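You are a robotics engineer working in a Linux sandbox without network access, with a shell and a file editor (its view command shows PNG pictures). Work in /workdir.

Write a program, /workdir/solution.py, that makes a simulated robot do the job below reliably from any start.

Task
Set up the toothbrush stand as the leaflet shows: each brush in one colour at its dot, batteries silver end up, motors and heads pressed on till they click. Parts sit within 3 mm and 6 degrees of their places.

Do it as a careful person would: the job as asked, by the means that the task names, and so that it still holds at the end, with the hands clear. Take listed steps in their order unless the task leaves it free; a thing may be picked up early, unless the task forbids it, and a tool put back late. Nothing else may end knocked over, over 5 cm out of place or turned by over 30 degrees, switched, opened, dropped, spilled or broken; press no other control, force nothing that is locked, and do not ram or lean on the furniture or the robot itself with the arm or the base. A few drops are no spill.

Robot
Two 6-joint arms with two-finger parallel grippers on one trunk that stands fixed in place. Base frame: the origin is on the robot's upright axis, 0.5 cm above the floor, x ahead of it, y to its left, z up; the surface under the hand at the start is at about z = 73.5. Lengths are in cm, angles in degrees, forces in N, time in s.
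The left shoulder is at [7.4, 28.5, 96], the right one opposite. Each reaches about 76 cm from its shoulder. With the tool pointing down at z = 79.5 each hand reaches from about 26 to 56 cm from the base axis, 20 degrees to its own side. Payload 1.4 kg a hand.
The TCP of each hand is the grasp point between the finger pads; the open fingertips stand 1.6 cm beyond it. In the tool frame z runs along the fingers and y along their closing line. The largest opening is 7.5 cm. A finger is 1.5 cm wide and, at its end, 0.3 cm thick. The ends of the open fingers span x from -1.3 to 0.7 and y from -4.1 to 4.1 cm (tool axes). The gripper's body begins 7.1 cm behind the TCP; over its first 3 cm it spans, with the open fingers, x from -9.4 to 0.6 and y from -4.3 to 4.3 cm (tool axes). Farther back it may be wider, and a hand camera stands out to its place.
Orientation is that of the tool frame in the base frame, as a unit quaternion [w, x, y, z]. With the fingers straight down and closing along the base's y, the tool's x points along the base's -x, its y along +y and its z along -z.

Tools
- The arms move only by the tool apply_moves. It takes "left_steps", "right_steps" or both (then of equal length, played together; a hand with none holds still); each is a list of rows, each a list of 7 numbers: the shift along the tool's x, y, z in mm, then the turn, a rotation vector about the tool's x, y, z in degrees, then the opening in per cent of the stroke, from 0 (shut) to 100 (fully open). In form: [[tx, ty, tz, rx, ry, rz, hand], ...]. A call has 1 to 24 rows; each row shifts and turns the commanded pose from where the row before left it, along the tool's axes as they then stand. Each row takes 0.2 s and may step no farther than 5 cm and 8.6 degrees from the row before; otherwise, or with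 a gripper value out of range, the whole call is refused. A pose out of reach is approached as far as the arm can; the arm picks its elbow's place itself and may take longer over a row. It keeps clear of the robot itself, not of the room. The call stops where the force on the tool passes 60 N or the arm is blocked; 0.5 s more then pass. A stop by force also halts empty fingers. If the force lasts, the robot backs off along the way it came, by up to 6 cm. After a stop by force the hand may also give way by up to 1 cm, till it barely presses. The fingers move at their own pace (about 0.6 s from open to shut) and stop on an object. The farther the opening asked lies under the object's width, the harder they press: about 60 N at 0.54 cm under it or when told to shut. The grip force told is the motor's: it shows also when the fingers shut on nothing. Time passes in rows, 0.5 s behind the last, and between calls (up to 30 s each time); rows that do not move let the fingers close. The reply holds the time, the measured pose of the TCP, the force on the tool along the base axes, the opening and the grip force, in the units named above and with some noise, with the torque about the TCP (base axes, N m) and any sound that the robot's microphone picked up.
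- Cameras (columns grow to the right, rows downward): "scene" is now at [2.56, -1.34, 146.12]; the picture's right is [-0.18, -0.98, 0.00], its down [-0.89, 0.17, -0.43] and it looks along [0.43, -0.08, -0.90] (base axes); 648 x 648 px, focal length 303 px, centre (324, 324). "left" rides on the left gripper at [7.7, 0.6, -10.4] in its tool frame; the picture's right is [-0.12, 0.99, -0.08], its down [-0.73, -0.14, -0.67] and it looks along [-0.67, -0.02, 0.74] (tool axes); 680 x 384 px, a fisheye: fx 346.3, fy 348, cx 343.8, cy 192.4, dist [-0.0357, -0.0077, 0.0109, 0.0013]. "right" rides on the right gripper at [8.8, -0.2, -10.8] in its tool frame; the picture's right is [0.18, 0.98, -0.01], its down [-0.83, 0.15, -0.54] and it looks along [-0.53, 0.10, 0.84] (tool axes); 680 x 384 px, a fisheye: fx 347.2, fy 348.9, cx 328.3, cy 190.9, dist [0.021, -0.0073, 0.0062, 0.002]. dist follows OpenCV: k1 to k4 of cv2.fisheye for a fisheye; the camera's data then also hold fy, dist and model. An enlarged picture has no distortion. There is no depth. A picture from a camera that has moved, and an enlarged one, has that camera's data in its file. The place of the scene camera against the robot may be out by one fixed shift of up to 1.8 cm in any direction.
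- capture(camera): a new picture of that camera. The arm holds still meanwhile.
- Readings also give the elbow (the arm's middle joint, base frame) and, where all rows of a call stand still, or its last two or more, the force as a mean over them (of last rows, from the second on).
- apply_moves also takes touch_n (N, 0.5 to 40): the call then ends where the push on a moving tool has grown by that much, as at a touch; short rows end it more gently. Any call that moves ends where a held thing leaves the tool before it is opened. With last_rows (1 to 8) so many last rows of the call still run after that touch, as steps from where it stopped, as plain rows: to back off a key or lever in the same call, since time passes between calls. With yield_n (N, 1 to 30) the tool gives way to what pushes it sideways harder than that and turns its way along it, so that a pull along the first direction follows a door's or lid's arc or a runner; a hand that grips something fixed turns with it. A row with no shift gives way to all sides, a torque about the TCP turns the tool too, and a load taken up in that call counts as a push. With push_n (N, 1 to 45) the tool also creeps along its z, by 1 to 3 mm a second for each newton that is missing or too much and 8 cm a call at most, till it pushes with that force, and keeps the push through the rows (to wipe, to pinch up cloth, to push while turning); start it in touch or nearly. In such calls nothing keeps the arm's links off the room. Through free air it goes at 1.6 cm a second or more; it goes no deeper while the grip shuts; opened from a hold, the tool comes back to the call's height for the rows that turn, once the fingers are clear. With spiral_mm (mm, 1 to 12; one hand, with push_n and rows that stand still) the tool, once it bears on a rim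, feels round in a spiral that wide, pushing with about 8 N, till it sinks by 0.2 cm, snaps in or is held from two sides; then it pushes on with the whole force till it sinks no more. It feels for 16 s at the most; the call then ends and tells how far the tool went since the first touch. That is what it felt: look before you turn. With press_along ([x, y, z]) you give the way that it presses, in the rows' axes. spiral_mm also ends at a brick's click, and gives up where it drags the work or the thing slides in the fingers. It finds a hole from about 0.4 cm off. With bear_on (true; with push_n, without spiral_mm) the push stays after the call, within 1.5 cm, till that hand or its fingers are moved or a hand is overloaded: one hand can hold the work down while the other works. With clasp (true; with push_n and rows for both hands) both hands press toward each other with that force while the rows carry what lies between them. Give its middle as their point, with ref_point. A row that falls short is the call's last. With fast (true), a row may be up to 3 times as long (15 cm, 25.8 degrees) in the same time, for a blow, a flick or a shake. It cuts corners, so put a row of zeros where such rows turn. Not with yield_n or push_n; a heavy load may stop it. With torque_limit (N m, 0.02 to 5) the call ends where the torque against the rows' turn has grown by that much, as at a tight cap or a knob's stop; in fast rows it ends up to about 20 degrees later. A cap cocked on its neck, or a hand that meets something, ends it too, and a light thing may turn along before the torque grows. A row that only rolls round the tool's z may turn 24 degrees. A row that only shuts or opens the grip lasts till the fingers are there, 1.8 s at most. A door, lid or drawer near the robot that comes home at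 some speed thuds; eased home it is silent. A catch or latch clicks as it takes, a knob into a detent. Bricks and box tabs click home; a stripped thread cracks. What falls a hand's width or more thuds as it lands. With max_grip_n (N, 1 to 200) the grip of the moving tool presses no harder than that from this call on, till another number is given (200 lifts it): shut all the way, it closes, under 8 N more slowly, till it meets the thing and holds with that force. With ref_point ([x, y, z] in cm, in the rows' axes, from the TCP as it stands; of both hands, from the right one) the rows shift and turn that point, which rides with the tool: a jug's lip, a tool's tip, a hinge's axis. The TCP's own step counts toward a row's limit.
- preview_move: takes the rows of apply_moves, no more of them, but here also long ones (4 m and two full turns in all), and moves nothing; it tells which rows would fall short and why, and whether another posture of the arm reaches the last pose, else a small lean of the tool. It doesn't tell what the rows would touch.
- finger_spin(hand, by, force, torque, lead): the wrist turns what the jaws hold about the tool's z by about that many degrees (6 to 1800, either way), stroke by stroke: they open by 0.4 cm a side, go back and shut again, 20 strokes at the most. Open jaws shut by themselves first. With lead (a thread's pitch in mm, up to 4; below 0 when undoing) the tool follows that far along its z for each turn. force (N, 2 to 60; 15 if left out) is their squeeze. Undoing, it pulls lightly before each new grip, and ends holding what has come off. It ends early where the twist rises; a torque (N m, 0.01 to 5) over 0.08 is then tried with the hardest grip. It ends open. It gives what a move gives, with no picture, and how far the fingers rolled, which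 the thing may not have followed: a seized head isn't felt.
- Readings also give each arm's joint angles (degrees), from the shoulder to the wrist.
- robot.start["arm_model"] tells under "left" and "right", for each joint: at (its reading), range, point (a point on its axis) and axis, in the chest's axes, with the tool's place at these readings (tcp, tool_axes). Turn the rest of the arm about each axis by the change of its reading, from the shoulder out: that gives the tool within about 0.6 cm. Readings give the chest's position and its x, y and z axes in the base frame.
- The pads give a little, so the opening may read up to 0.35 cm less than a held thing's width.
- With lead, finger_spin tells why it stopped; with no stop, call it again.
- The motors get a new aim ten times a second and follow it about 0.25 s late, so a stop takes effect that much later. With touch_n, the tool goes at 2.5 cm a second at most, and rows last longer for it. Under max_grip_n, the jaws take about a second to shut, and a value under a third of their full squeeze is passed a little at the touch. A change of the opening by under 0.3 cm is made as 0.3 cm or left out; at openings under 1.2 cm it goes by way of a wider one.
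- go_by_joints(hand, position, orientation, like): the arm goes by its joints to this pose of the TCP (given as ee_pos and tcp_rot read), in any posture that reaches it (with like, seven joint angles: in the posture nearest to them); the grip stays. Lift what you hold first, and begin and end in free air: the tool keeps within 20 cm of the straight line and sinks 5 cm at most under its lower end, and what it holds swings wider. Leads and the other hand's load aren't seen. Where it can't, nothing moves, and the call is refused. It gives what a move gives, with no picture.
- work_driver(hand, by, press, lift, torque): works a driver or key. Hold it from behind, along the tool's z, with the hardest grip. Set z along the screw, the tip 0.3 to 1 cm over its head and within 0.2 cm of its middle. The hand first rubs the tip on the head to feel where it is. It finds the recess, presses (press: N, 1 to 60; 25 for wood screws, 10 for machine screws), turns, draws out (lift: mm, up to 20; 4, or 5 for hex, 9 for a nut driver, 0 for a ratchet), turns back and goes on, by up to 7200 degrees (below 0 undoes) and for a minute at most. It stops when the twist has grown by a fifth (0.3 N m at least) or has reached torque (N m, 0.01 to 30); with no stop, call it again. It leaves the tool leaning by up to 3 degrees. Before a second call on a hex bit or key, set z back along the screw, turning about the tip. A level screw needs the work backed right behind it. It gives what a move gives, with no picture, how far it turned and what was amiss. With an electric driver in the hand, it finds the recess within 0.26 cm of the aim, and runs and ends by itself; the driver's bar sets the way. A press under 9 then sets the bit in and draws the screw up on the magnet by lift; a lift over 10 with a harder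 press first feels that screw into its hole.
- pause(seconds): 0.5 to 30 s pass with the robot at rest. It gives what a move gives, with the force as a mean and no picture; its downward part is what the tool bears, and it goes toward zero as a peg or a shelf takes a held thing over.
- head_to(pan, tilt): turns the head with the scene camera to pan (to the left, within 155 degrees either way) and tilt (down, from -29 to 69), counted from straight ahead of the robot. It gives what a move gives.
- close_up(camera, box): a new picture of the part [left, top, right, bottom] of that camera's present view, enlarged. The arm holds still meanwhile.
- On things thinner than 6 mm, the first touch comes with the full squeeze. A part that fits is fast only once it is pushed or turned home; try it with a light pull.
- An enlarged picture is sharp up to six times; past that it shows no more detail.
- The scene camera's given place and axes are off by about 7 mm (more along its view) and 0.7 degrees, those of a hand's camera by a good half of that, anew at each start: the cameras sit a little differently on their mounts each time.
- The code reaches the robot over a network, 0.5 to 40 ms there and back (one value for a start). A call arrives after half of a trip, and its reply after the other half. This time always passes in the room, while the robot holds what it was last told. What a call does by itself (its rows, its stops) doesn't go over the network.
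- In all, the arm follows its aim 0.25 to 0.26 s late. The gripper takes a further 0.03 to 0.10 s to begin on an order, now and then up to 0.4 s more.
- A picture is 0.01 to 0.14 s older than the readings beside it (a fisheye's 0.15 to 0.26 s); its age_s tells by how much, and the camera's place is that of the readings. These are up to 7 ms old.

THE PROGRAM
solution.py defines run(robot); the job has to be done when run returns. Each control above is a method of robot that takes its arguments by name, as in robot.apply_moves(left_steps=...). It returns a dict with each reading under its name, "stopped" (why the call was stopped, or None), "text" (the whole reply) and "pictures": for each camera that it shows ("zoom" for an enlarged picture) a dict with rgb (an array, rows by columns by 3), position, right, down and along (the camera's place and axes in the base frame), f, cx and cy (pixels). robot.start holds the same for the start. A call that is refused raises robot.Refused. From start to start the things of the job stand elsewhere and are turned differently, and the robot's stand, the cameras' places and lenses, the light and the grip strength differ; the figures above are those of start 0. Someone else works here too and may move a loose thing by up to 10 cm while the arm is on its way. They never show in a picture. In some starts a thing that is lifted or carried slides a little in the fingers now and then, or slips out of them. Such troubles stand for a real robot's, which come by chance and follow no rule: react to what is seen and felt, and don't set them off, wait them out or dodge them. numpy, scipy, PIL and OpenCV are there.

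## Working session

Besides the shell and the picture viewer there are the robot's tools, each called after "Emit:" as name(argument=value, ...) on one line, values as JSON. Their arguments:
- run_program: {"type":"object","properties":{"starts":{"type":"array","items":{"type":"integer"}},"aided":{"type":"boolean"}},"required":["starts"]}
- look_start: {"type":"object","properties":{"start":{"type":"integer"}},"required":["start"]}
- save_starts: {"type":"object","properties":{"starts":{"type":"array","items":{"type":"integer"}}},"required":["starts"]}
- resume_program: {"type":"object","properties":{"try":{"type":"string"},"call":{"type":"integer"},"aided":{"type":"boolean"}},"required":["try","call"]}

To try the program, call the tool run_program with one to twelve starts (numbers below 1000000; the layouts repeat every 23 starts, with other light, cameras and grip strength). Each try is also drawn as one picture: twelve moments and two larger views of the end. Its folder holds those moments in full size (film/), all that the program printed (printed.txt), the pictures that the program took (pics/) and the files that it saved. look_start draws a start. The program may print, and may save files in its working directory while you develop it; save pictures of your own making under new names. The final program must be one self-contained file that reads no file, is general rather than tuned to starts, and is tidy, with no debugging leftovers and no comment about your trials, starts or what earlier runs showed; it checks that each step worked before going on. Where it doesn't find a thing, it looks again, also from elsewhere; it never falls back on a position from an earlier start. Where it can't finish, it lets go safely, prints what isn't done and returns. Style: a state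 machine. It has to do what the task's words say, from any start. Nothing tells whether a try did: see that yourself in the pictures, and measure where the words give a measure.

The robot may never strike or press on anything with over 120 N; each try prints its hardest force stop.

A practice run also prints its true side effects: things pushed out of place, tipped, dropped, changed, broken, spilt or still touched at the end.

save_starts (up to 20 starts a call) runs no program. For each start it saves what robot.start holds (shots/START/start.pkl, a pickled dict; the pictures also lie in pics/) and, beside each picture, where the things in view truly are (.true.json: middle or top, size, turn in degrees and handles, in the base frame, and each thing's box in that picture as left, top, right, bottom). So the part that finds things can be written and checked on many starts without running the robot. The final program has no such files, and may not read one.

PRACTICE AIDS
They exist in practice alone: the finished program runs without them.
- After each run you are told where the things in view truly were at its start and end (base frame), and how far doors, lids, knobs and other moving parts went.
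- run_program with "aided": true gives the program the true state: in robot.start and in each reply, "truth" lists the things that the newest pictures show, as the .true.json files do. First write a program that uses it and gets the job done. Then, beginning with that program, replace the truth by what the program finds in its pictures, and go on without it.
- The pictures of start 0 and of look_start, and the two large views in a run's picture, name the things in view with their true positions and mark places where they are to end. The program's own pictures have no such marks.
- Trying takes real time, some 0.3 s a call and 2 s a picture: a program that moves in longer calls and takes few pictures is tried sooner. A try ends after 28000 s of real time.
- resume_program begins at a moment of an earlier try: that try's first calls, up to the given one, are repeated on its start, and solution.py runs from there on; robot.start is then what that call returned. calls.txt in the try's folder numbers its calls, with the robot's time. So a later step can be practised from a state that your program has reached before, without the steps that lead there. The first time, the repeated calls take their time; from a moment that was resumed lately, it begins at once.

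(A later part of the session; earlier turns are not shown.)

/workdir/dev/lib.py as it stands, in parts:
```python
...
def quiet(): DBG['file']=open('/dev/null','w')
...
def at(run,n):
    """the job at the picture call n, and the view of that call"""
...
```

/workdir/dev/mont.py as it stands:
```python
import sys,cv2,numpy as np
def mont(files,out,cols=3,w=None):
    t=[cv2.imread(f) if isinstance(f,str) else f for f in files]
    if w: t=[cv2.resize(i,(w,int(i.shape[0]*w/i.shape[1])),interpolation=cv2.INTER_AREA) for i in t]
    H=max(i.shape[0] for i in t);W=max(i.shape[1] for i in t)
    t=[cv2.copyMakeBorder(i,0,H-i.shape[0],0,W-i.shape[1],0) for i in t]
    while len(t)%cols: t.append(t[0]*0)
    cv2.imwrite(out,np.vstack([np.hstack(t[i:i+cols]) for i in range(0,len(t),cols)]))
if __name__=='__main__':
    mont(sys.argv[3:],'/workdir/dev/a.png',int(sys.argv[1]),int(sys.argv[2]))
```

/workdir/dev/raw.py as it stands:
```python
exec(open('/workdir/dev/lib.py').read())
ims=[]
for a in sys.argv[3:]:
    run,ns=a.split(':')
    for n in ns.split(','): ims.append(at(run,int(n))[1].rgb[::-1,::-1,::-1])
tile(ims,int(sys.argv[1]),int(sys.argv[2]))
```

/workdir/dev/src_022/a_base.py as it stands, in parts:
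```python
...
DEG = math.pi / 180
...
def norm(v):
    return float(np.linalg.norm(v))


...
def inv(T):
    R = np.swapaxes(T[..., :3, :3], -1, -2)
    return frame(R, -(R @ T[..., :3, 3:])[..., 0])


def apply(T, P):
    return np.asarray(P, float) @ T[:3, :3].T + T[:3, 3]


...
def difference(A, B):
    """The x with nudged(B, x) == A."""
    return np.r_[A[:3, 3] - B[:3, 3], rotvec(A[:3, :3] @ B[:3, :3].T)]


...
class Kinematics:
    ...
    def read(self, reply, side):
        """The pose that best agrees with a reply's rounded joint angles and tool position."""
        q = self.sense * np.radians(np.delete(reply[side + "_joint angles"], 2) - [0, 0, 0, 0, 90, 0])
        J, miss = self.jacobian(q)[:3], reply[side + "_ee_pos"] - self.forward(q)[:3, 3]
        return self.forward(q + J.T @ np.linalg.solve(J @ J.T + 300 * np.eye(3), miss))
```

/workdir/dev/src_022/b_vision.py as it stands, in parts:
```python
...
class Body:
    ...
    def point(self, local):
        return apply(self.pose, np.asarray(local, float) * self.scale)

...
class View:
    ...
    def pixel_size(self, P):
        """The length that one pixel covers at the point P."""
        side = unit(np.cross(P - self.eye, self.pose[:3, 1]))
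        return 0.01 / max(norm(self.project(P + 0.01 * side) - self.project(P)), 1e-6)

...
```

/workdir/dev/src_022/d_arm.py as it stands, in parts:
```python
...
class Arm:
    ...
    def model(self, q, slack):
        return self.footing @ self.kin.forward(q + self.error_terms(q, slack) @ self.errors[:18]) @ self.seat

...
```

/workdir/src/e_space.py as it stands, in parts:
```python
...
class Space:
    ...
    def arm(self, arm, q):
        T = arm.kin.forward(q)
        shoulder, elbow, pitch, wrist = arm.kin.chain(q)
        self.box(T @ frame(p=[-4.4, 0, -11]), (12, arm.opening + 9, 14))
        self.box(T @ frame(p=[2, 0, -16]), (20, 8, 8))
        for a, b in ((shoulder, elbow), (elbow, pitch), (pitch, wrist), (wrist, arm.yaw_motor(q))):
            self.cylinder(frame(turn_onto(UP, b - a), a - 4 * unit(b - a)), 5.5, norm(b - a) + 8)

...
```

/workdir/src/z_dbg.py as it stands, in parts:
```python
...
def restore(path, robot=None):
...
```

```bash
cd /workdir && cat src/g_find.py | sed -n 1,237p
```

```text
# ------------------------------------------------------ finding loose parts

def open_map(view):
    """The pixels that the robot doesn't hide."""
    if view.open is None:
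        step = max(4, round(view.f[0] / 90))
        uv = np.stack(np.meshgrid(*(np.arange(step / 2, n, step) for n in view.size)), -1)
        hidden = np.isfinite(cast(view.screens, view.eye, view.rays(uv.reshape(-1, 2)))[0]).reshape(uv.shape[:2])
        view.open = cv2.resize(cv2.dilate(hidden.astype(np.float32), np.ones((3, 3))), tuple(view.size)) < 0.5
    return view.open


def colour_masks(view, colour):
    """The pixels that plainly show a colour, and those that may."""
    if colour != "black":
        return paint_map(view) == PAINT_ID[colour]
    if view.dark is None:
        light = cv2.GaussianBlur(tone(LINEAR)[view.rgb.max(2)], (0, 0), 0.9)
        small = cv2.resize(light, None, fx=90 / view.f[0], fy=90 / view.f[0], interpolation=cv2.INTER_AREA)
        ground = cv2.resize(cv2.morphologyEx(small, cv2.MORPH_CLOSE, np.ones((13, 13))), tuple(view.size))
        view.dark = np.array([light < ground - 0.6, light < ground - 0.42]) & (paint_map(view)[0] == 0) & open_map(view)
    return view.dark


def lying(part, middle, course, roll=0.0):
    """The pose of a part on its side, with its top pointing along course."""
    R = about(2, course) @ about(1, 90 * DEG) @ about(2, roll + (90 * DEG if part.kind is TUBE else 0))
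    return frame(R, middle - part.scale * part.kind.patch * R[:, 2])


def slid(part, eye, ray, level=60):
    """The part's pose with its middle brought onto a line of sight; a rise counts level times as much as a level shift."""
    steep = ray * [1, 1, level]
    return shifted(part.pose, eye + ray * ((part.middle - eye) @ steep) / (ray @ steep) - part.middle)


class Patch:
    """The pixels of one colour around a line of sight, as seen square on."""
    HALF = 40

    def __init__(self, view, colour, point, width):
        self.eye, self.axes = view.eye, turn_onto(UP, point - view.eye)
        self.step = width / norm(point - view.eye) / (2 * self.HALF)
        ticks = np.arange(-self.HALF, self.HALF + 1) * self.step
        grid = np.stack([*np.meshgrid(ticks, ticks), np.ones((len(ticks),) * 2)], -1)
        uv = view.project(view.eye + grid @ self.axes.T).astype(np.float32)
        self.mask, faint, seen = (cv2.remap(m.view(np.uint8), uv, None, cv2.INTER_NEAREST)
                                  for m in (*colour_masks(view, colour), open_map(view)))
        self.seen = seen | self.mask
        self.faint = cv2.morphologyEx(faint & self.seen, cv2.MORPH_CLOSE, np.ones((3, 3)))

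    def lay(self, part, slack):
        """Slides the part, nearly level, by up to slack cells, to cover the colour best. Returns the overlap, 0 to 1."""
        image = np.zeros_like(self.mask)
        lumps = [((part.point(P) - self.eye) @ self.axes, paint) for s in part.shapes for P, paint in s.lumps]
        for P, paint in sorted(lumps, key=lambda lump: -lump[0][:, 2].mean()):
            outline = cv2.convexHull(np.int32(16 * (P[:, :2] / P[:, 2:] / self.step + self.HALF)))
            cv2.fillConvexPoly(image, outline, int(paint), shift=4)
        image = image[slack:-slack, slack:-slack]
        own = np.uint8(image == PAINT_ID[part.colour])
        rim = cv2.dilate(np.uint8(image > 0), np.ones((7, 7))) - own
        hit, spill, shown = (cv2.matchTemplate(a, b, cv2.TM_CCORR)
                             for a, b in ((self.faint, own), (self.mask, rim), (self.seen, own)))
        overlap = hit / (np.maximum(shown, 0.75 * own.sum()) + spill + 4)
        row, column = np.unravel_index(overlap.argmax(), overlap.shape)
        now = (part.middle - self.eye) @ self.axes
        part.pose = slid(part, self.eye, self.axes @ (now / now[2] + self.step * np.array([column - slack, row - slack, 0])))
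        return float(overlap.max())


def resting(part, sideways, upward=0.1):
    """The leeway of a part that rests on a level top."""
    return leeway([sideways, sideways, upward], [0.3, 0.3, 15]) if part.upright else leeway([sideways, sideways, upward], [2, 2, 10])


@dataclass(eq=False)
class Glimpse:
    """One reading of a patch of colour in a view."""
    merit: float
    part: Part
    view: View
    blob: tuple


def glimpses(view, colour, stand, known, on_table):
    """The parts of one colour that a view seems to show, besides the known ones."""
    table, scale, found = stand.pose[2, 3], stand.scale, []
    for pixels in sorted(blobs(colour_masks(view, colour)[0]), key=len, reverse=True)[:25]:
        uv = pixels.mean(0)
        if np.mean(cast(known, view.eye, view.rays(pixels[::1 + len(pixels) // 60]))[1] == PAINT_ID[colour]) > 0.4:
            continue
        for kind in KINDS_OF[colour]:
            point = view.on_level(uv, table + kind.patch)
            size = len(pixels) * view.pixel_size(point) ** 2 / (2 * kind.radius * kind.length)
            if not (0.08 < size < 2.2 and view.rays(uv)[2] < -0.3 and on_table(point)):
                continue
            part, patch = Part(kind, colour, None, scale), Patch(view, colour, point, 2.1 * kind.length)
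            foot = table + scale * HOLDER_TOP * (kind is HEAD)
            spot = view.on_level(uv, foot + scale * kind.patch) * [1, 1, 0] + foot * UP
            for poses in ([frame(about(2, a * DEG), spot) for a in range(0, 180, 20 if kind is TUBE else 180)],
                          [lying(part, view.on_level(uv, table + scale * kind.radius), a * DEG) for a in range(0, 360, 24)]):
                part, tries = copy.copy(part), []
                for part.pose in poses:
                    tries.append((patch.lay(part, 12), part.pose))
                part.pose = max(tries, key=lambda t: t[0])[1]
                overlap = patch.lay(part, 3)
                if overlap > 0.5:
                    fit = Fit().loosen(part, resting(part, 0.5)).watch([view], [part], [stand, *known])
                    merit = overlap * fit.solve(narrowing(view, point, 0.55, 3)).share(part)
                    found.append(Glimpse(merit - (0.25 if part.upright or kind is MOTOR else 0.33), part, view, (view, *uv)))
    return [glimpse for glimpse in found if glimpse.merit > 0]


LEAFLET_WIDTH, LEAFLET_SLANT, LEAFLET_LEAN = 42, 0.78, 36 * DEG    # the slant is given in widths


def slopes_on(views, plane):
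    """How plainly the brightness rises along the columns and the rows of a grid of points, in the mean of some views."""
    sums, count = 0, 1
    for view in views:
        glare = cv2.erode(view.rgb.min(2), np.ones((9, 9))) >= 235
        flat, seen = spread_on(plane, view, tone(view.level(1).mean(2)), open_map(view) & ~glare)
        slope = np.array(np.gradient(cv2.GaussianBlur(flat, (0, 0), 1.0))[::-1])
        sums, count = sums + seen * slope / (np.hypot(*slope) + 0.03), count + seen
    return sums / count


def print_on(views, plane):
    """How densely a grid of points is covered with thin dark lines, in the mean of some views."""
    sums, count = 0, 1
    for view in views:
        ink = cv2.morphologyEx(tone(view.level(1).mean(2)), cv2.MORPH_BLACKHAT, np.ones((9, 9))) > 0.12
        density = np.minimum(cv2.GaussianBlur(np.float32(ink), (0, 0), view.f[0] / 30) * 7, 1)
        flat, seen = spread_on(plane, view, density, open_map(view))
        sums, count = sums + seen * flat, count + seen
    return sums / count


def spread_on(plane, view, image, usable):
    """What an image of the view shows at a grid of points, and which of them fall on its usable pixels."""
    uv = view.project(plane).astype(np.float32)
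    seen = cv2.remap(np.float32(usable), uv, None, cv2.INTER_NEAREST)
    return cv2.remap(image, uv, None, cv2.INTER_LINEAR), cv2.erode(seen, np.ones((5, 5)))


def leaflet_foot(views, stand):
    """The middle of the leaflet's foot, with x pointing back: a long bright edge behind the stand, with print over it."""
    cell, half, heights = 0.5, 110, (6, 13, 20)
    ticks = np.arange(-half, half + 1) * cell
    plane = np.stack([*np.meshgrid(ticks, ticks), np.zeros((len(ticks),) * 2)], -1) + stand.pose[:3, 3]
    maps = np.array([*slopes_on(views, plane), *(print_on(views, plane + h * UP) for h in heights)])
    maps[:2, (np.abs(stand.local(plane)[..., :2]) < (17, 9)).all(2)] = 0
    best = (0.08, None)
    for course in np.arange(-80, 81, 1.5) * DEG:
        T = frame(about(2, course), stand.pose[:3, 3])
        at = np.float32((plane - T[:3, 3]) @ T[:2, :3].T / cell + half)
        turned = [cv2.blur(cv2.remap(m, at, None, cv2.INTER_LINEAR), (1, int(LEAFLET_WIDTH / cell))) for m in maps]
        printed = [np.roll(m, -round(h * math.tan(LEAFLET_LEAN) / cell), 1) for m, h in zip(turned[2:], heights)]
        score = (turned[0] * T[0, 0] + turned[1] * T[1, 0]) * np.prod(np.abs(printed), 0) ** (1 / len(printed))
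        score *= (ticks > 8) / (1 + (ticks[:, None] / 25) ** 4)
        row, column = np.unravel_index(score.argmax(), score.shape)
        best = max(best, (score.max(), T @ frame(p=[ticks[column], ticks[row], 0])), key=lambda found: found[0])
    log('leaflet', best[0], None if best[1] is None else (best[1][:2, 3], bearing(best[1][:, 0]) / DEG))  #DBG
    return best[1]


def find_leaflet(views, stand):
    """The leaflet's sheet as a list of one body or none; its z runs up the sheet, and its scale is its width."""
    foot = leaflet_foot(views, stand)
    if foot is None:
        return []
    sheet, across = foot @ frame(about(1, LEAFLET_LEAN)), np.arange(-30, 30, 0.3)
    y, z = np.meshgrid(across, np.arange(0, 16, 0.3))
    rise = slopes_on(views, apply(sheet, np.stack([0 * y, y, z], -1)))[0].mean(0)
    scores = (rise[:, None] - rise) * (np.abs(across - across[:, None] - LEAFLET_WIDTH) < 5.5)
    right, left = across[list(np.unravel_index(scores.argmax(), scores.shape))]
    log('sheet', right, left, scores.max(), rise.max(), rise.min())  #DBG
    return [Body([Hull(corners(0.004, 1, LEAFLET_SLANT), "white")], sheet @ frame(p=[0, (left + right) / 2, 0]), left - right)]


def shows(view, part, others):
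    """Whether the part's colour is where it should be in a view: True, False, or None if the view can't tell."""
    points = part.point(np.outer(part.kind.patch * np.array([0.5, 0.8, 1.2, 1.5]), UP))
    uv, away = view.project(points), np.linalg.norm(points - view.eye, axis=1)
    if not view.inside(uv, 8).all() or view.pixel_size(points[0]) > 0.17 or abs(unit(points[0] - view.eye) @ part.axis) > 0.95:
        return None
    u, v = uv.round().astype(int).T
    if not open_map(view)[v, u].all() or (cast(others, view.eye, unit(points - view.eye))[0] < away).any():
        return None
    r = math.ceil(0.8 / view.pixel_size(points[0]))
    mask = colour_masks(view, part.colour)[1]
    return sum(mask[max(b - r, 0):b + r, max(a - r, 0):a + r].any() for a, b in zip(u, v)) >= 2


def census(views, wanted, known, stand, leaflet, shoulders):
    """Looks in some views for the wanted parts, and sets those that it finds where it finds them."""
    def on_table(p):
        if cast(leaflet, view.eye, unit(p - view.eye)[None])[0] < norm(p - view.eye):
            return False
        return p[0] > -12 and min(norm((p - s)[:2]) for s in shoulders) < 85

    def clash(a, b):
        return norm((a.middle - b.middle)[:2]) < 0.9 * (a.kind.radius + b.kind.radius) + 0.3

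    def alike(a, b):
        return ((a.kind, a.colour) == (b.kind, b.colour) and a.axis @ b.axis > 0.85
                and norm(a.middle - b.middle) < 0.9 + 0.5 * a.kind.radius)

    def score(lead):
        """What speaks for a part, from patches that no other part explains, less the views that speak against it."""
        backing = [g for g in groups[lead] if g.blob not in explained]
        return sum(max((g.merit for g in backing if g.view is v), default=0) for v in views) - 0.3 * against[lead]

    seen = []
    for view, colour in itertools.product(views, sorted({part.colour for part in wanted})):
        if colour not in view.glimpses:
            view.glimpses[colour] = glimpses(view, colour, stand, known, on_table)
        seen += view.glimpses[colour]
    groups = {lead: [g for g in seen if alike(g.part, lead.part)] for lead in seen}
    against = {lead: [shows(v, lead.part, [stand, *known, *leaflet]) for v in views].count(False)
               for lead, group in groups.items() if lead.merit >= max(g.merit for g in group)}
    taken, explained = list(known), set()
    while against and max(map(score, against)) > 0.15:
        lead = max(against, key=score)
        found, group = copy.copy(lead.part), groups[lead]
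        weights = [g.merit * (unit(g.part.middle - g.view.eye)[2] / g.view.pixel_size(g.part.middle)) ** 2 for g in group]
        found.pose = shifted(found.pose, np.average([g.part.middle for g in group], 0, weights) - found.middle)
        part = next((p for p in wanted if p not in taken and (p.kind, p.colour) == (found.kind, found.colour)), None)
        log('census', found, score(lead), found.middle, found.upright, part is not None)  #DBG
        if part and not any(clash(found, other) for other in taken):
            part.pose, part.scale, part.state = found.pose, found.scale, "loose"
            taken.append(part)
        if any(alike(found, other) for other in taken):
            explained |= {g.blob for g in group}
        del against[lead]
```

```bash
cd /workdir && python3 dev/raw.py 3 520 023_start3:44,46,48 && cp dev/a.png dev/b.png && grep "stand left" runs/023_start3/log.txt | awk '{r=int($4/$5*10)/10; h[r]++} END{for(k in h) print k,h[k]}' | sort -n | tr '\n' ';'; echo; grep "stand left" runs/023_start3/log.txt | awk '$4/$5<0.5' | head -20 | cut -c1-100
```

```text
[72] stand left 299 667 [ 0.01  0.06 -0.08 -0.29  0.01 -0.17] 
[72] stand left 299 667 [ 0.01  0.06 -0.09 -0.31  0.01 -0.18] wide
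[72] stand left 300 667 [ 0.01  0.06 -0.09 -0.31  0.01 -0.18] wide
[75] stand left 423 951 [ 0.05 -0.01 -0.06  0.04 -0.04 -0.24] 
[75] stand left 423 950 [ 0.06 -0.   -0.07  0.02 -0.05 -0.28] wide
[75] stand left 422 950 [ 0.06 -0.   -0.07  0.02 -0.06 -0.28] wide
[80] stand left 430 1003 [-0.    0.01 -0.05  0.03  0.01 -0.03] 
[80] stand left 432 1004 [-0.    0.02 -0.06  0.02  0.01 -0.03] wide
[80] stand left 304 972 [ 0.21  0.73 -0.52 -2.15 -0.53 -1.99] wide
[85] stand left 418 995 [ 0.03 -0.   -0.03 -0.08 -0.08 -0.06] 
[85] stand left 419 995 [ 0.03  0.01 -0.04 -0.1  -0.1  -0.09] wide
[85] stand left 270 968 [ 0.27  0.98 -1.04 -2.89 -1.86 -3.44] wide
[95] stand left 314 790 [ 0.21 -0.12 -0.5  -0.16 -0.35  0.09] 
[95] stand left 320 790 [ 0.15 -0.09 -0.61 -0.28 -0.66  0.02] wide
[95] stand left 212 779 [-1.21 -0.64 -0.27  0.87 -2.71 -0.02] wide
[271] stand left 513 1166 [ 0.61 -0.25 -0.05 -0.25 -0.29 -0.99] 
[271] stand left 514 1165 [ 0.62 -0.25 -0.06 -0.26 -0.29 -1.02] wide
[271] stand left 512 1165 [ 0.62 -0.25 -0.06 -0.26 -0.28 -1.02] wide
[347] stand left 292 853 [-0.44  0.39 -0.03 -1.58 -0.84 -0.42] wide
[681] stand left 226 521 [-0.14  0.01  0.07  0.03  0.09 -0.15] Traceback (most recent call last):
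  File "/workdir/dev/raw.py", line 5, in <module>
    for n in ns.split(','): ims.append(at(run,int(n))[1].rgb[::-1,::-1,::-1])
                                       ~~^^^^^^^^^^^^
  File "<string>", line 86, in at
  File "/workdir/src/z_dbg.py", line 70, in restore
    with open(path, 'rb') as f:
         ~~~~^^^^^^^^^^^^
FileNotFoundError: [Errno 2] No such file or directory: '/workdir/runs/023_start3/ck/v_44.pkl'
```

View /workdir/dev/a.png

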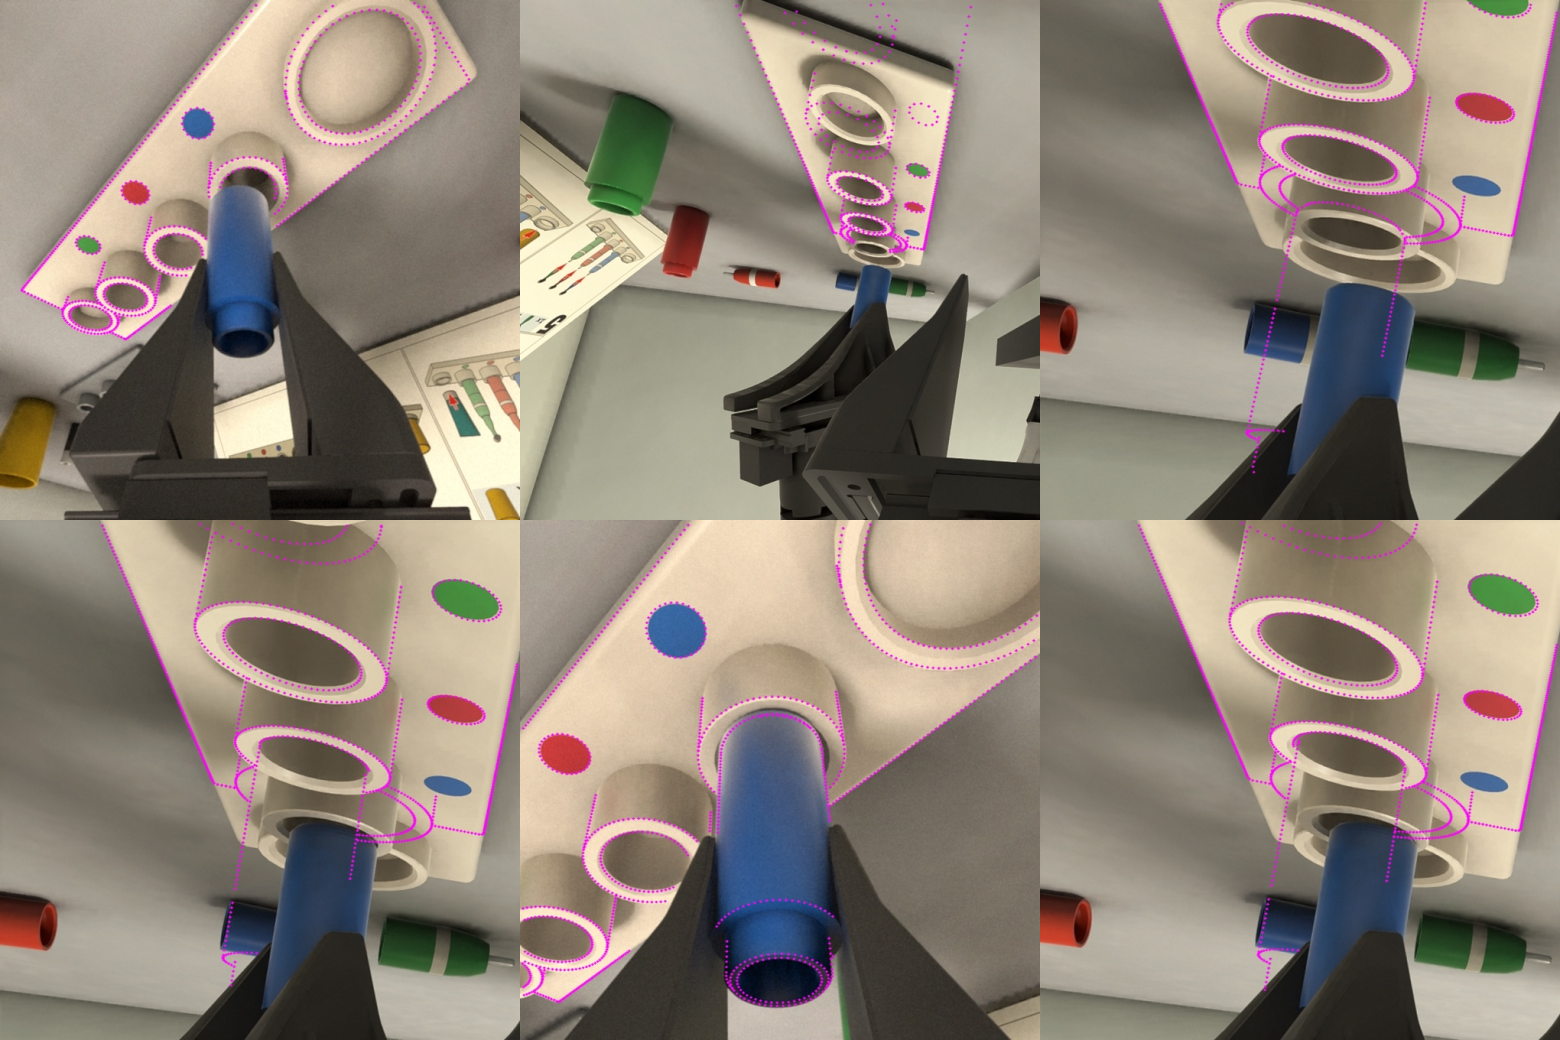

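```bash
cd /workdir && python3 dev/mont.py 4 390 runs/023_start3/ov/{72,80,271,347}.jpg; grep -h "stand left" runs/023_start3/log.txt | grep -v wide | awk '{r=int($4/($5+1)*10)/10; h[r]++} END{for(k in h) print k,h[k]}' | sort -n | tr '\n' ';'; python3 - <<'E'
import cv2,glob,numpy as np
for s in range(23):
    print(s,[round(float((cv2.imread('shots/%d/pics/000_%s.png'%(s,c)).min(2)>=245).mean()),2) for c in('left','right')],end=' ')
E
```

```text
0.3 2;0.4 7;0.5 25;0.6 38;0.7 14;0.8 11;0.9 4;0 [0.0, 0.0] 1 [0.0, 0.0] 2 [0.0, 0.02] 3 [0.29, 0.0] 4 [0.0, 0.0] 5 [0.01, 0.0] 6 [0.0, 0.0] 7 [0.0, 0.0] 8 [0.0, 0.0] 9 [0.0, 0.04] 10 [0.0, 0.0] 11 [0.0, 0.0] 12 [0.0, 0.0] 13 [0.0, 0.01] 14 [0.0, 0.0] 15 [0.0, 0.0] 16 [0.0, 0.0] 17 [0.0, 0.0] 18 [0.0, 0.0] 19 [0.0, 0.0] 20 [0.0, 0.0] 21 [0.0, 0.0] 22 [0.0, 0.0] 
```

View /workdir/dev/a.png

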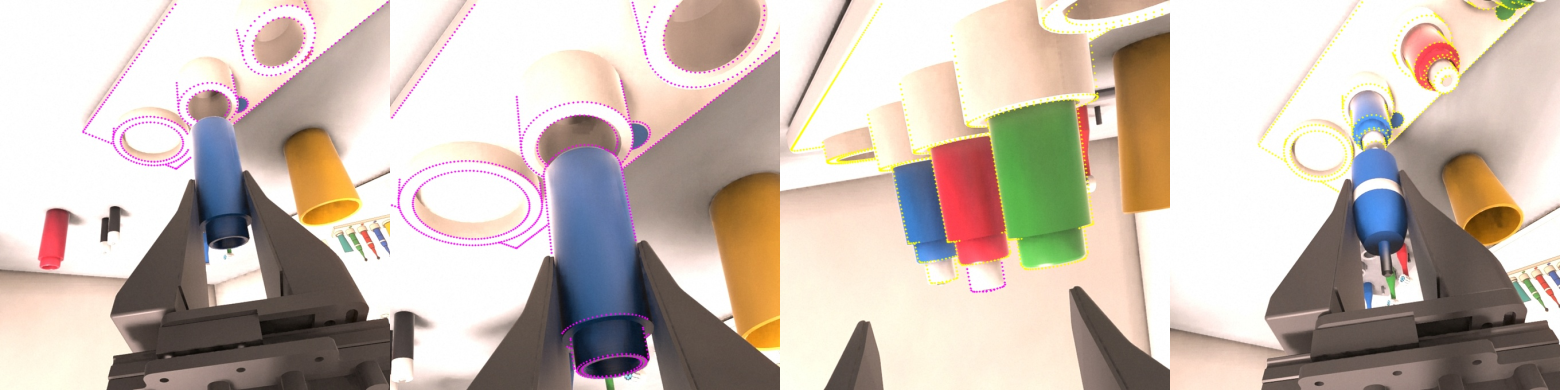

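```bash
cd /workdir && cp -r src dev/src_023 && cat > dev/t58.py <<'E'
# how far the stand seems displaced by arm.local, over all checkpoints
exec(open('/workdir/dev/lib.py').read())
quiet()
for run in sorted(glob.glob('/workdir/runs/'+sys.argv[1])):
    out=[]
    for f in glob.glob(run+'/ck/ck_*.pkl'):
        job=restore(f)
        if job.state.name not in('ALIGN','CHECK','INSERT'): continue
        for a in job.lookers:
            st=job.world.stand.pose; m=a.model(a.joints,a.slack)@inv(a.pose)@st; d=difference(m,st)
            out.append((norm(d[:2]),abs(d[2]),abs(d[5])/DEG,norm(d[3:5])/DEG))
    if out: print(run[-12:],np.percentile(out,50,axis=0),np.max(out,0))
E
python3 dev/t58.py '02[23]*'; grep -n "SOCKET_X\b" src/c_parts.py | head -3; sed -n '/^class Stand/,/^def \|^class [^S]/p' src/c_parts.py; sed -n '/^class Part/,$p' src/c_parts.py | head -70
```

```text
/022_start12 [0.22 0.12 0.19 0.47] [0.54 0.27 0.62 1.02]
/022_start13 [0.2  0.12 0.29 0.42] [1.04 0.36 1.72 1.2 ]
/022_start14 [0.24 0.17 0.28 0.42] [1.33 0.45 1.08 1.39]
/022_start15 [0.18 0.15 0.27 0.5 ] [0.66 0.41 1.44 1.1 ]
/022_start16 [0.16 0.1  0.13 0.36] [0.6  0.28 1.74 1.01]
/022_start17 [0.27 0.17 0.49 0.33] [0.68 0.37 1.45 0.97]
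/022_start18 [0.14 0.09 0.14 0.39] [1.33 0.47 0.92 1.25]
/022_start19 [0.21 0.22 0.17 0.44] [0.59 0.43 0.77 1.37]
/022_start20 [0.2  0.18 0.32 0.33] [0.56 0.4  0.93 2.  ]
/022_start22 [0.12 0.1  0.12 0.29] [0.54 0.35 0.88 1.26]
/023_start10 [0.14 0.18 0.11 0.4 ] [0.56 0.41 3.49 1.91]
/023_start11 [0.15 0.11 0.15 0.3 ] [1.35 0.42 1.44 1.23]
/023_start12 [0.22 0.13 0.15 0.36] [0.6  0.29 1.24 1.65]
s/023_start2 [0.13 0.13 0.16 0.41] [0.61 0.32 1.35 1.12]
/023_start21 [0.66 0.35 0.2  0.82] [1.23 1.01 1.13 2.03]
s/023_start3 [0.21 0.12 0.27 0.49] [0.91 0.41 2.89 3.23]
s/023_start4 [0.12 0.13 0.15 0.31] [0.52 0.27 1.5  0.96]
s/023_start7 [0.16 0.16 0.12 0.44] [0.46 0.37 1.05 1.05]
6:SOCKET_X = (-4.74, 0.987, 6.714)
8:RINGS = [(x, 1.422, 1.975, 4.19) for x in SOCKET_X] + [(BEAKER_X, 2.518, 3.09, 2.765), (TUBE_X, 1.58, 2.074, 2.98)]
20:    dots = [Lathe([(0.8, 0, c), (0, 0, c)], frame(p=[x, DOT_Y, PLATE_TOP + 0.08])) for x, c in zip(SOCKET_X, colours)]
class Stand(Body):
    """The stand: x runs from the beaker's ring to the tube's, and the dots lie toward -y."""

    def __init__(self, colours, pose, scale):
        super().__init__(stand_shapes(colours), pose, scale)
        self.colours = colours


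def handle_shapes(c):
class Part(Body):
    """A part of the set. Its state is "missing", "loose", "held", "placed" (at its place) or "home"."""

    def __init__(self, kind, colour, pose=None, scale=1.0):
        super().__init__(kind.shapes(colour), pose, scale)
        self.kind, self.colour, self.state = kind, colour, "missing"
        self.socket, self.clicked = None, False
        self.sought = self.legs = self.presses = 0
        self.failures = []      # the tool's poses at the tries that went wrong

    def __str__(self):
        return self.kind.name if self.colour not in COLOURS else f"{self.colour} {self.kind.name}"

    @property
    def axis(self):
        return self.pose[:3, 2]

    @property
    def middle(self):
        return self.point(self.kind.length / 2 * UP)

    @property
    def upright(self):
        return self.axis[2] > 0.9

    def swung(self, angle):
        """Its pose when turned on the table, about the spot where it is held."""
        pivot = self.point(self.kind.grips[0][0] * UP)
        return frame(about(2, angle), pivot) @ frame(p=-pivot) @ self.pose

    def lost(self):
        """Notes that the part isn't where it was thought to be, and returns that trouble."""
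        self.state, self.socket, self.clicked, self.sought = "missing", None, False, 0
        return Trouble(f"the {self} isn't where it was")

    def skin(self):
        """Points all over the part, in its own axes."""
        return self.scale * np.vstack([oval(r, r, h, 6 if r < 1 else 10) for low, high, r in self.kind.tiers
                                       for h in np.linspace(low, high, 2 + int((high - low) / 3))])


def finger_shapes(opening):
    tip = [(0.53, 0, 1.6), (0.53, 0.28, 1.6), (-0.7, 0, 1.6), (-0.7, 0.28, 1.6)]
    kink = [(0.5, 0, -0.92), (0.5, 0.73, -0.92), (-2.45, -0.03, -0.92), (-2.45, 0.44, -0.92)]
    root = [(0.65, 0.3, -5.4), (0.65, 2.43, -5.4), (-6.5, 0.53, -3.6), (-6.5, 1.2, -3.6), (-6.5, 0.3, -5.4)]
    return [Hull([(x, side * (opening / 2 + t), z) for x, t, z in piece], "robot")
            for side in (1, -1) for piece in (tip + kink, kink + root)]


def palm_shapes(opening):
    half = opening / 2 + 3.6
    outline = ((1.2, -5.0), (1.2, -10), (-9.5, -10), (-9.5, -3.3))
    return [Hull([(x, y, z) for x, z in outline for y in (-half, half)], "robot")]


def rod(a, b, r):
    length = norm(b - a)
    return Lathe([(0, -r, "robot"), (r, -r, "robot"), (r, length + r, "robot"), (0, length + r, "robot")],
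                 frame(turn_onto(UP, b - a), a))


SHELF = frame(p=[4.5, 0, 84.5]), (23.5, 88, 5)    # the plate that carries the arms: its underside and size
TRUNK = [Body([Hull(corners(*SHELF[1]), "robot")], SHELF[0]), Body([rod(89 * UP, 135 * UP, 3.5)], np.eye(4))]


def hand_balls(opening):
    """Balls (x, y, z, radius) in the tool's axes that fill the fingers, the gripper and its camera."""
    balls = []
    for z, back, front_t, back_t, count in ((1.45, -0.75, 0.3, 0.3, 3), (0.6, -1.4, 0.46, 0.36, 3),
                                            (-0.3, -2.0, 0.62, 0.42, 4), (-1.3, -3.0, 0.9, 0.6, 5),
```

```bash
cd /workdir && for r in 023_start11 023_start12 023_start21 022_start17; do echo $r; grep "==" runs/$r/log.txt | awk '{split($NF,a,"[=/]"); if (a[3]>p+60 && p>0) print prev"\n"$0; p=a[3]; prev=$0}' | cut -c1-100; done; tail -3 runs/023_start21/log.txt | cut -c1-150
```

```text
023_start11
[42] == CALIBRATE  t=76 real=64 MB=112/121
[63] == FIND  t=137 real=115 MB=169/186
[865] == INSERT beaker t=1275 real=1608 MB=201/265
[870] == RELEASE beaker t=1289 real=1637 MB=186/1805
023_start12
[42] == CALIBRATE  t=75 real=66 MB=112/121
[60] == FIND  t=124 real=110 MB=173/185
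[926] == ALIGN beaker t=1465 real=1860 MB=207/267
[942] == INSERT beaker t=1482 real=1887 MB=238/696
023_start21
[42] == CALIBRATE  t=75 real=64 MB=113/122
[63] == FIND  t=135 real=115 MB=171/186
022_start17
[468] dipped [ 4.32 -5.5   3.86] 9.17
[469] dipped [ 6.84 -8.74  3.94] 8.90
[470] stand left 592 2194 [-0.37  0.41 -0.15 -0.31 -1.52  1.14] 
```

```bash
cd /workdir && grep -E "^\[(86[5-9]|870)\]" runs/023_start11/log.txt | cut -c1-150; cat > dev/t59.py <<'E'
exec(open('/workdir/dev/lib.py').read())
for n in (867,868,869):
    try: job,v=at('023_start11',n)
    except Exception as e: continue
    w=job.world
    for b in [w.stand,*w.parts]:
        P=b.point(b.shapes[0].middle); print(n,v.arm.side,b if b is not w.stand else 'stand','%.5f'%v.pixel_size(P),apply(inv(v.pose),P))
E
python3 dev/t59.py | awk '$0~/ 0\.00/' | head; grep -n "pixel_size" src/*.py | cut -c1-150
```

```text
[865] stand left 308 570 [-0.03 -0.05 -0.05 -0.    0.11  0.02] 
[865] stand left 318 572 [ 0.08 -0.24 -0.11 -0.02  0.2  -0.34] wide
[865] stand left 332 609 [-0.78 -0.18 -0.8  -1.53  0.17  1.01] wide
[865] held beaker [0.82 0.79] [ 0.03 -0.03  0.01  0.    0.04 -0.  ]
[865] poised [ 0.01 -0.01] 0.70 tilt [-0.36 -1.38]
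[865] == INSERT beaker t=1275 real=1608 MB=201/265
[866] dipped [-0.11 -0.11  0.32] 1.43
[867] dipped [-0.05 -0.11 -0.07] 1.32
[868] stand right 744 898 [ 0.    0.03  0.   -0.03 -0.12 -0.13] 
[869] stand left 279 521 [-0.01 -0.06 -0.02 -0.03 -0.   -0.05] 
[869] stand left 311 515 [ 0.38  0.13  0.16 -0.42 -0.88 -0.65] wide
[869] stand left 308 511 [ 0.46  0.09  0.15 -0.41 -0.82 -0.8 ] wide
[869] held beaker [0.74 0.72] [-0.04  0.01  0.12  0.18  0.71 -0.01]
[869] seen at [-0.03 -0.04 -0.89] True
[870] sunk [ 0.02 -0.13 -0.2 ] tilt [0.21 0.32] [0.73 1.67 6.95]
[870] == RELEASE beaker t=1289 real=1637 MB=186/1805
868 right blue head 0.00609 [-3.64 -0.39  5.72]
868 right red motor 0.00462 [-6.18 -6.74  6.01]
868 right red head 0.00132 [-6.59 -3.84  2.89]
868 right green handle 0.00443 [ -8.57 -14.11   7.39]
868 right green motor 0.00094 [ -9.12 -10.19   3.18]
868 right green head 0.00000 [-9.53 -7.29  0.06]
868 right battery 0.00816 [-5.83 -9.22  8.67]
868 right battery 0.00289 [ -8.77 -12.67   5.84]
868 right tube 0.00029 [-11.71 -14.95   2.1 ]
src/b_vision.py:232:    def pixel_size(self, P):
src/b_vision.py:259:        pixel = view.pixel_size(body.point(body.shapes[0].middle))
src/b_vision.py:359:    pixel = view.pixel_size(point)
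src/d_arm.py:266:            half = int(np.clip(size / 2 / whole.pixel_size(point), 56, whole.size.min() / 2))
src/g_find.py:96:            size = len(pixels) * view.pixel_size(point) ** 2 / (2 * kind.radius * kind.length)
src/g_find.py:187:    if not view.inside(uv, 8).all() or view.pixel_size(points[0]) > 0.17 or abs(unit(points[0] - view.eye) @ part.axis) > 0.95:
src/g_find.py:192:    r = math.ceil(0.8 / view.pixel_size(points[0]))
src/g_find.py:228:        weights = [g.merit * (unit(g.part.middle - g.view.eye)[2] / g.view.pixel_size(g.part.middle)) ** 2 for g in group]
src/i_track.py:14:        k = max(1, round(0.35 * reach / view.pixel_size(part.middle)))
src/i_track.py:32:    pixels = reach / view.pixel_size(part.middle)
src/i_track.py:117:        view.pose, pixels = given, reach / view.pixel_size(view.focus)
```

```bash
cd /workdir && grep -A200 "^\[738\] leg" runs/023_start2/log.txt | grep -v "creep\|stand \|moved bef" | head -100 | cut -c1-150
```

```text
[738] leg green head right cost 2.83 g 30.00 0.70 skew 0.00 2 [35.85 11.42 85.64]
[738] == APPROACH green head t=1076 real=1609 MB=193/276
[743] loose green head 0.81 0.91 [ -0.11   0.38   0.15  -0.11  -0.08 -98.16]
[743] == CHOOSE green head t=1088 real=1619 MB=193/276
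[743] leg green head right cost 5.15 g 25.00 0.30 skew 0.00 2 [35.85 11.42 85.64]
[743] == APPROACH green head t=1088 real=1619 MB=193/276
[745] loose green head 0.84 0.99 [ 0.   -0.29  0.09 -0.19  0.    0.82]
[745] == GRASP green head t=1094 real=1625 MB=193/276
[747] poise 1 [3, 4] [0.04 0.03] 0.94 fold 45.83
[748] dipped [ 0.14 -0.01  0.21] 1.83
[749] loose green head 0.84 0.98 [ 0.01 -0.01 -0.04  0.08  0.08 -0.37]
[749] grasp miss [ 0.09 -0.12  0.23] gap 4.45
[751] closed 1.22 1.25 60.20
[752] == CARRY green head t=1103 real=1632 MB=193/276
[758] watch 2 1.00 0.77 32.00
[759] base [-0.01 -0.07 -0.03] 180 189
[760] base [0.01 0.02 0.  ] 171 181
[760] held green head [0.96] [-0.09 -0.28  0.13  2.95  0.04 -1.02]
[760] == ALIGN green head t=1118 real=1657 MB=193/276
[769] poise 7 [3, 4] [0.22 0.37] -1.14 fold 6.61
[770] base [-0.03 -0.03 -0.03] 22 148
[771] base [ 0.05  0.11 -0.2 ] 259 290
[771] held green head [0.93] [-0.05 -0.01 -0.24  0.19  0.36 -0.14]
[771] poised [0.28 0.39] -1.26 tilt [-1.12  1.51]
[779] poise 7 [3, 4] [0.07 0.13] -0.05 fold 3.81
[780] base [ 0.02 -0.08  0.02] 154 158
[781] base [-0.01 -0.02 -0.  ] 272 292
[781] held green head [0.95] [ 0.05 -0.01  0.21 -0.14 -0.42 -0.08]
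[781] poised [0.13 0.1 ] 0.02 tilt [-1.38  0.47]
[789] poise 7 [3, 4] [-0.02 -0.06] 0.16 fold 6.29
[790] base [-0.01 -0.04 -0.03] 148 149
[791] base [-0.01 -0.   -0.  ] 310 326
[791] held green head [0.94] [0.03 0.   0.05 0.11 0.32 0.09]
[791] poised [-0.01 -0.14] 0.15 tilt [-1.49  0.85]
[799] poise 7 [3, 4] [0.42 0.55] 3.38 fold 0.62
[800] base [-0.01 -0.01 -0.05] 158 171
[801] base [-0.01 -0.01  0.02] 35 38
[801] held green head [0.72 0.85] [-0.01  0.04  0.29 -0.48  0.23  0.16]
[801] poised [0.49 0.84] 3.58 tilt [-4.6  -3.18]
[809] poise 7 [3, 4] [0.32 0.4 ] 1.75 fold 3.54
[810] base [ 0.01 -0.05 -0.11] 199 214
[811] base [-0.    0.01  0.  ] 216 226
[811] held green head [0.98] [-0.01 -0.05 -0.26  0.38 -0.59 -0.26]
[811] poised [0.24 0.22] 1.54 tilt [-3.09 -0.89]
[811] == CARRY green head t=1162 real=1743 MB=193/276
[815] watch 2 1.00 0.60 32.00
[816] base [ 0.03 -0.05  0.06] 218 230
[817] base [-0.    0.01  0.  ] 307 319
[817] held green head [0.98] [ 0.06  0.01 -0.08 -0.02  0.6  -0.04]
[817] == ALIGN green head t=1168 real=1761 MB=193/276
[826] poise 7 [3, 4] [0.1  0.19] 0.95 fold 6.12
[827] base [-0.01 -0.02  0.04] 184 190
[828] base [-0.01  0.   -0.  ] 227 254
[828] held green head [0.97] [-0.09 -0.02  0.1  -0.15 -0.54 -0.26]
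[828] poised [0.16 0.15] 0.84 tilt [-0.94 -1.32]
[832] poise 4 [3, 4] [0.01 0.  ] -0.30 fold 9.15
[833] base [0.05 0.11 0.05] 136 146
[834] base [-0.01 -0.02 -0.01] 290 317
[834] held green head [0.97] [-0.01 -0.02  0.12  0.32  0.72  0.32]
[834] poised [0.03 0.04] -0.30 tilt [-0.2   0.72]
[834] == INSERT green head t=1182 real=1791 MB=193/276
[835] dipped [0.06 0.18 0.42] 2.07
[836] dipped [0.13 0.45 0.3 ] 1.71
[837] dipped [0.06 0.73 0.3 ] 1.30
[838] dipped [0.03 0.79 0.31] 1.86
[839] base [-0.09 -0.07 -0.04] 46 200
[840] base [-0.03 -0.14  0.06] 256 309
[840] held green head [0.98] [ 0.03 -0.01 -0.35  0.13 -0.59  0.44]
[840] seen at [ 0.11  0.65 -0.33] False
[841] dipped [ 0.24  0.8  -0.27] -1.85
[841] == CARRY green head t=1190 real=1807 MB=193/276
[845] watch 2 1.00 0.79 32.00
[846] base [0.13 0.1  0.12] 184 265
[847] base [-0.07 -0.1  -0.04] 241 311
[847] held green head [0.29 0.24 0.39] [ 0.9   0.3   1.65 -5.5   4.11  0.86]
[847] TROUBLE the green head isn't in the fingers as it should be
[847] == RECOVER green head t=1195 real=1825 MB=193/276
[850] == CHOOSE green head t=1202 real=1834 MB=193/276
[850] leg green head right cost 6.47 g 25.25 0.30 skew 0.00 None [32.  -4.  72.9]
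[850] == CARRY green head t=1202 real=1844 MB=193/276
[852] TROUBLE there is no free way for the arm
[852] == RECOVER green head t=1216 real=1864 MB=193/276
[855] == CHOOSE green head t=1220 real=1870 MB=193/276
[855] leg green head right cost 6.62 g 25.25 0.30 skew 0.00 None [ 32.  -12.   72.9]
[855] == CARRY green head t=1220 real=1881 MB=193/276
[855] TROUBLE there is no free way for the arm
[855] == RECOVER green head t=1220 real=1881 MB=193/276
[858] == CHOOSE green head t=1235 real=1902 MB=193/276
[858] leg green head right cost 7.13 g 25.25 0.30 skew 0.00 None [48.   4.  72.9]
[858] == CARRY green head t=1235 real=1913 MB=193/276
[858] TROUBLE there is no free way for the arm
[858] == RECOVER green head t=1235 real=1914 MB=193/276
[861] == CHOOSE green head t=1250 real=1933 MB=193/276
[861] leg green head right cost 7.33 g 25.25 0.30 skew 0.00 None [ 32.  -12.   72.9]
[861] == CARRY green head t=1250 real=1943 MB=193/276
[861] TROUBLE there is no free way for the arm
[861] == RECOVER green head t=1250 real=1944 MB=193/276
[864] == CHOOSE green head t=1265 real=1963 MB=193/276
[864] leg green head right cost 7.91 g 25.25 0.30 skew 0.00 None [48.   4.  72.9]
[864] == CARRY green head t=1265 real=1974 MB=193/276
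```

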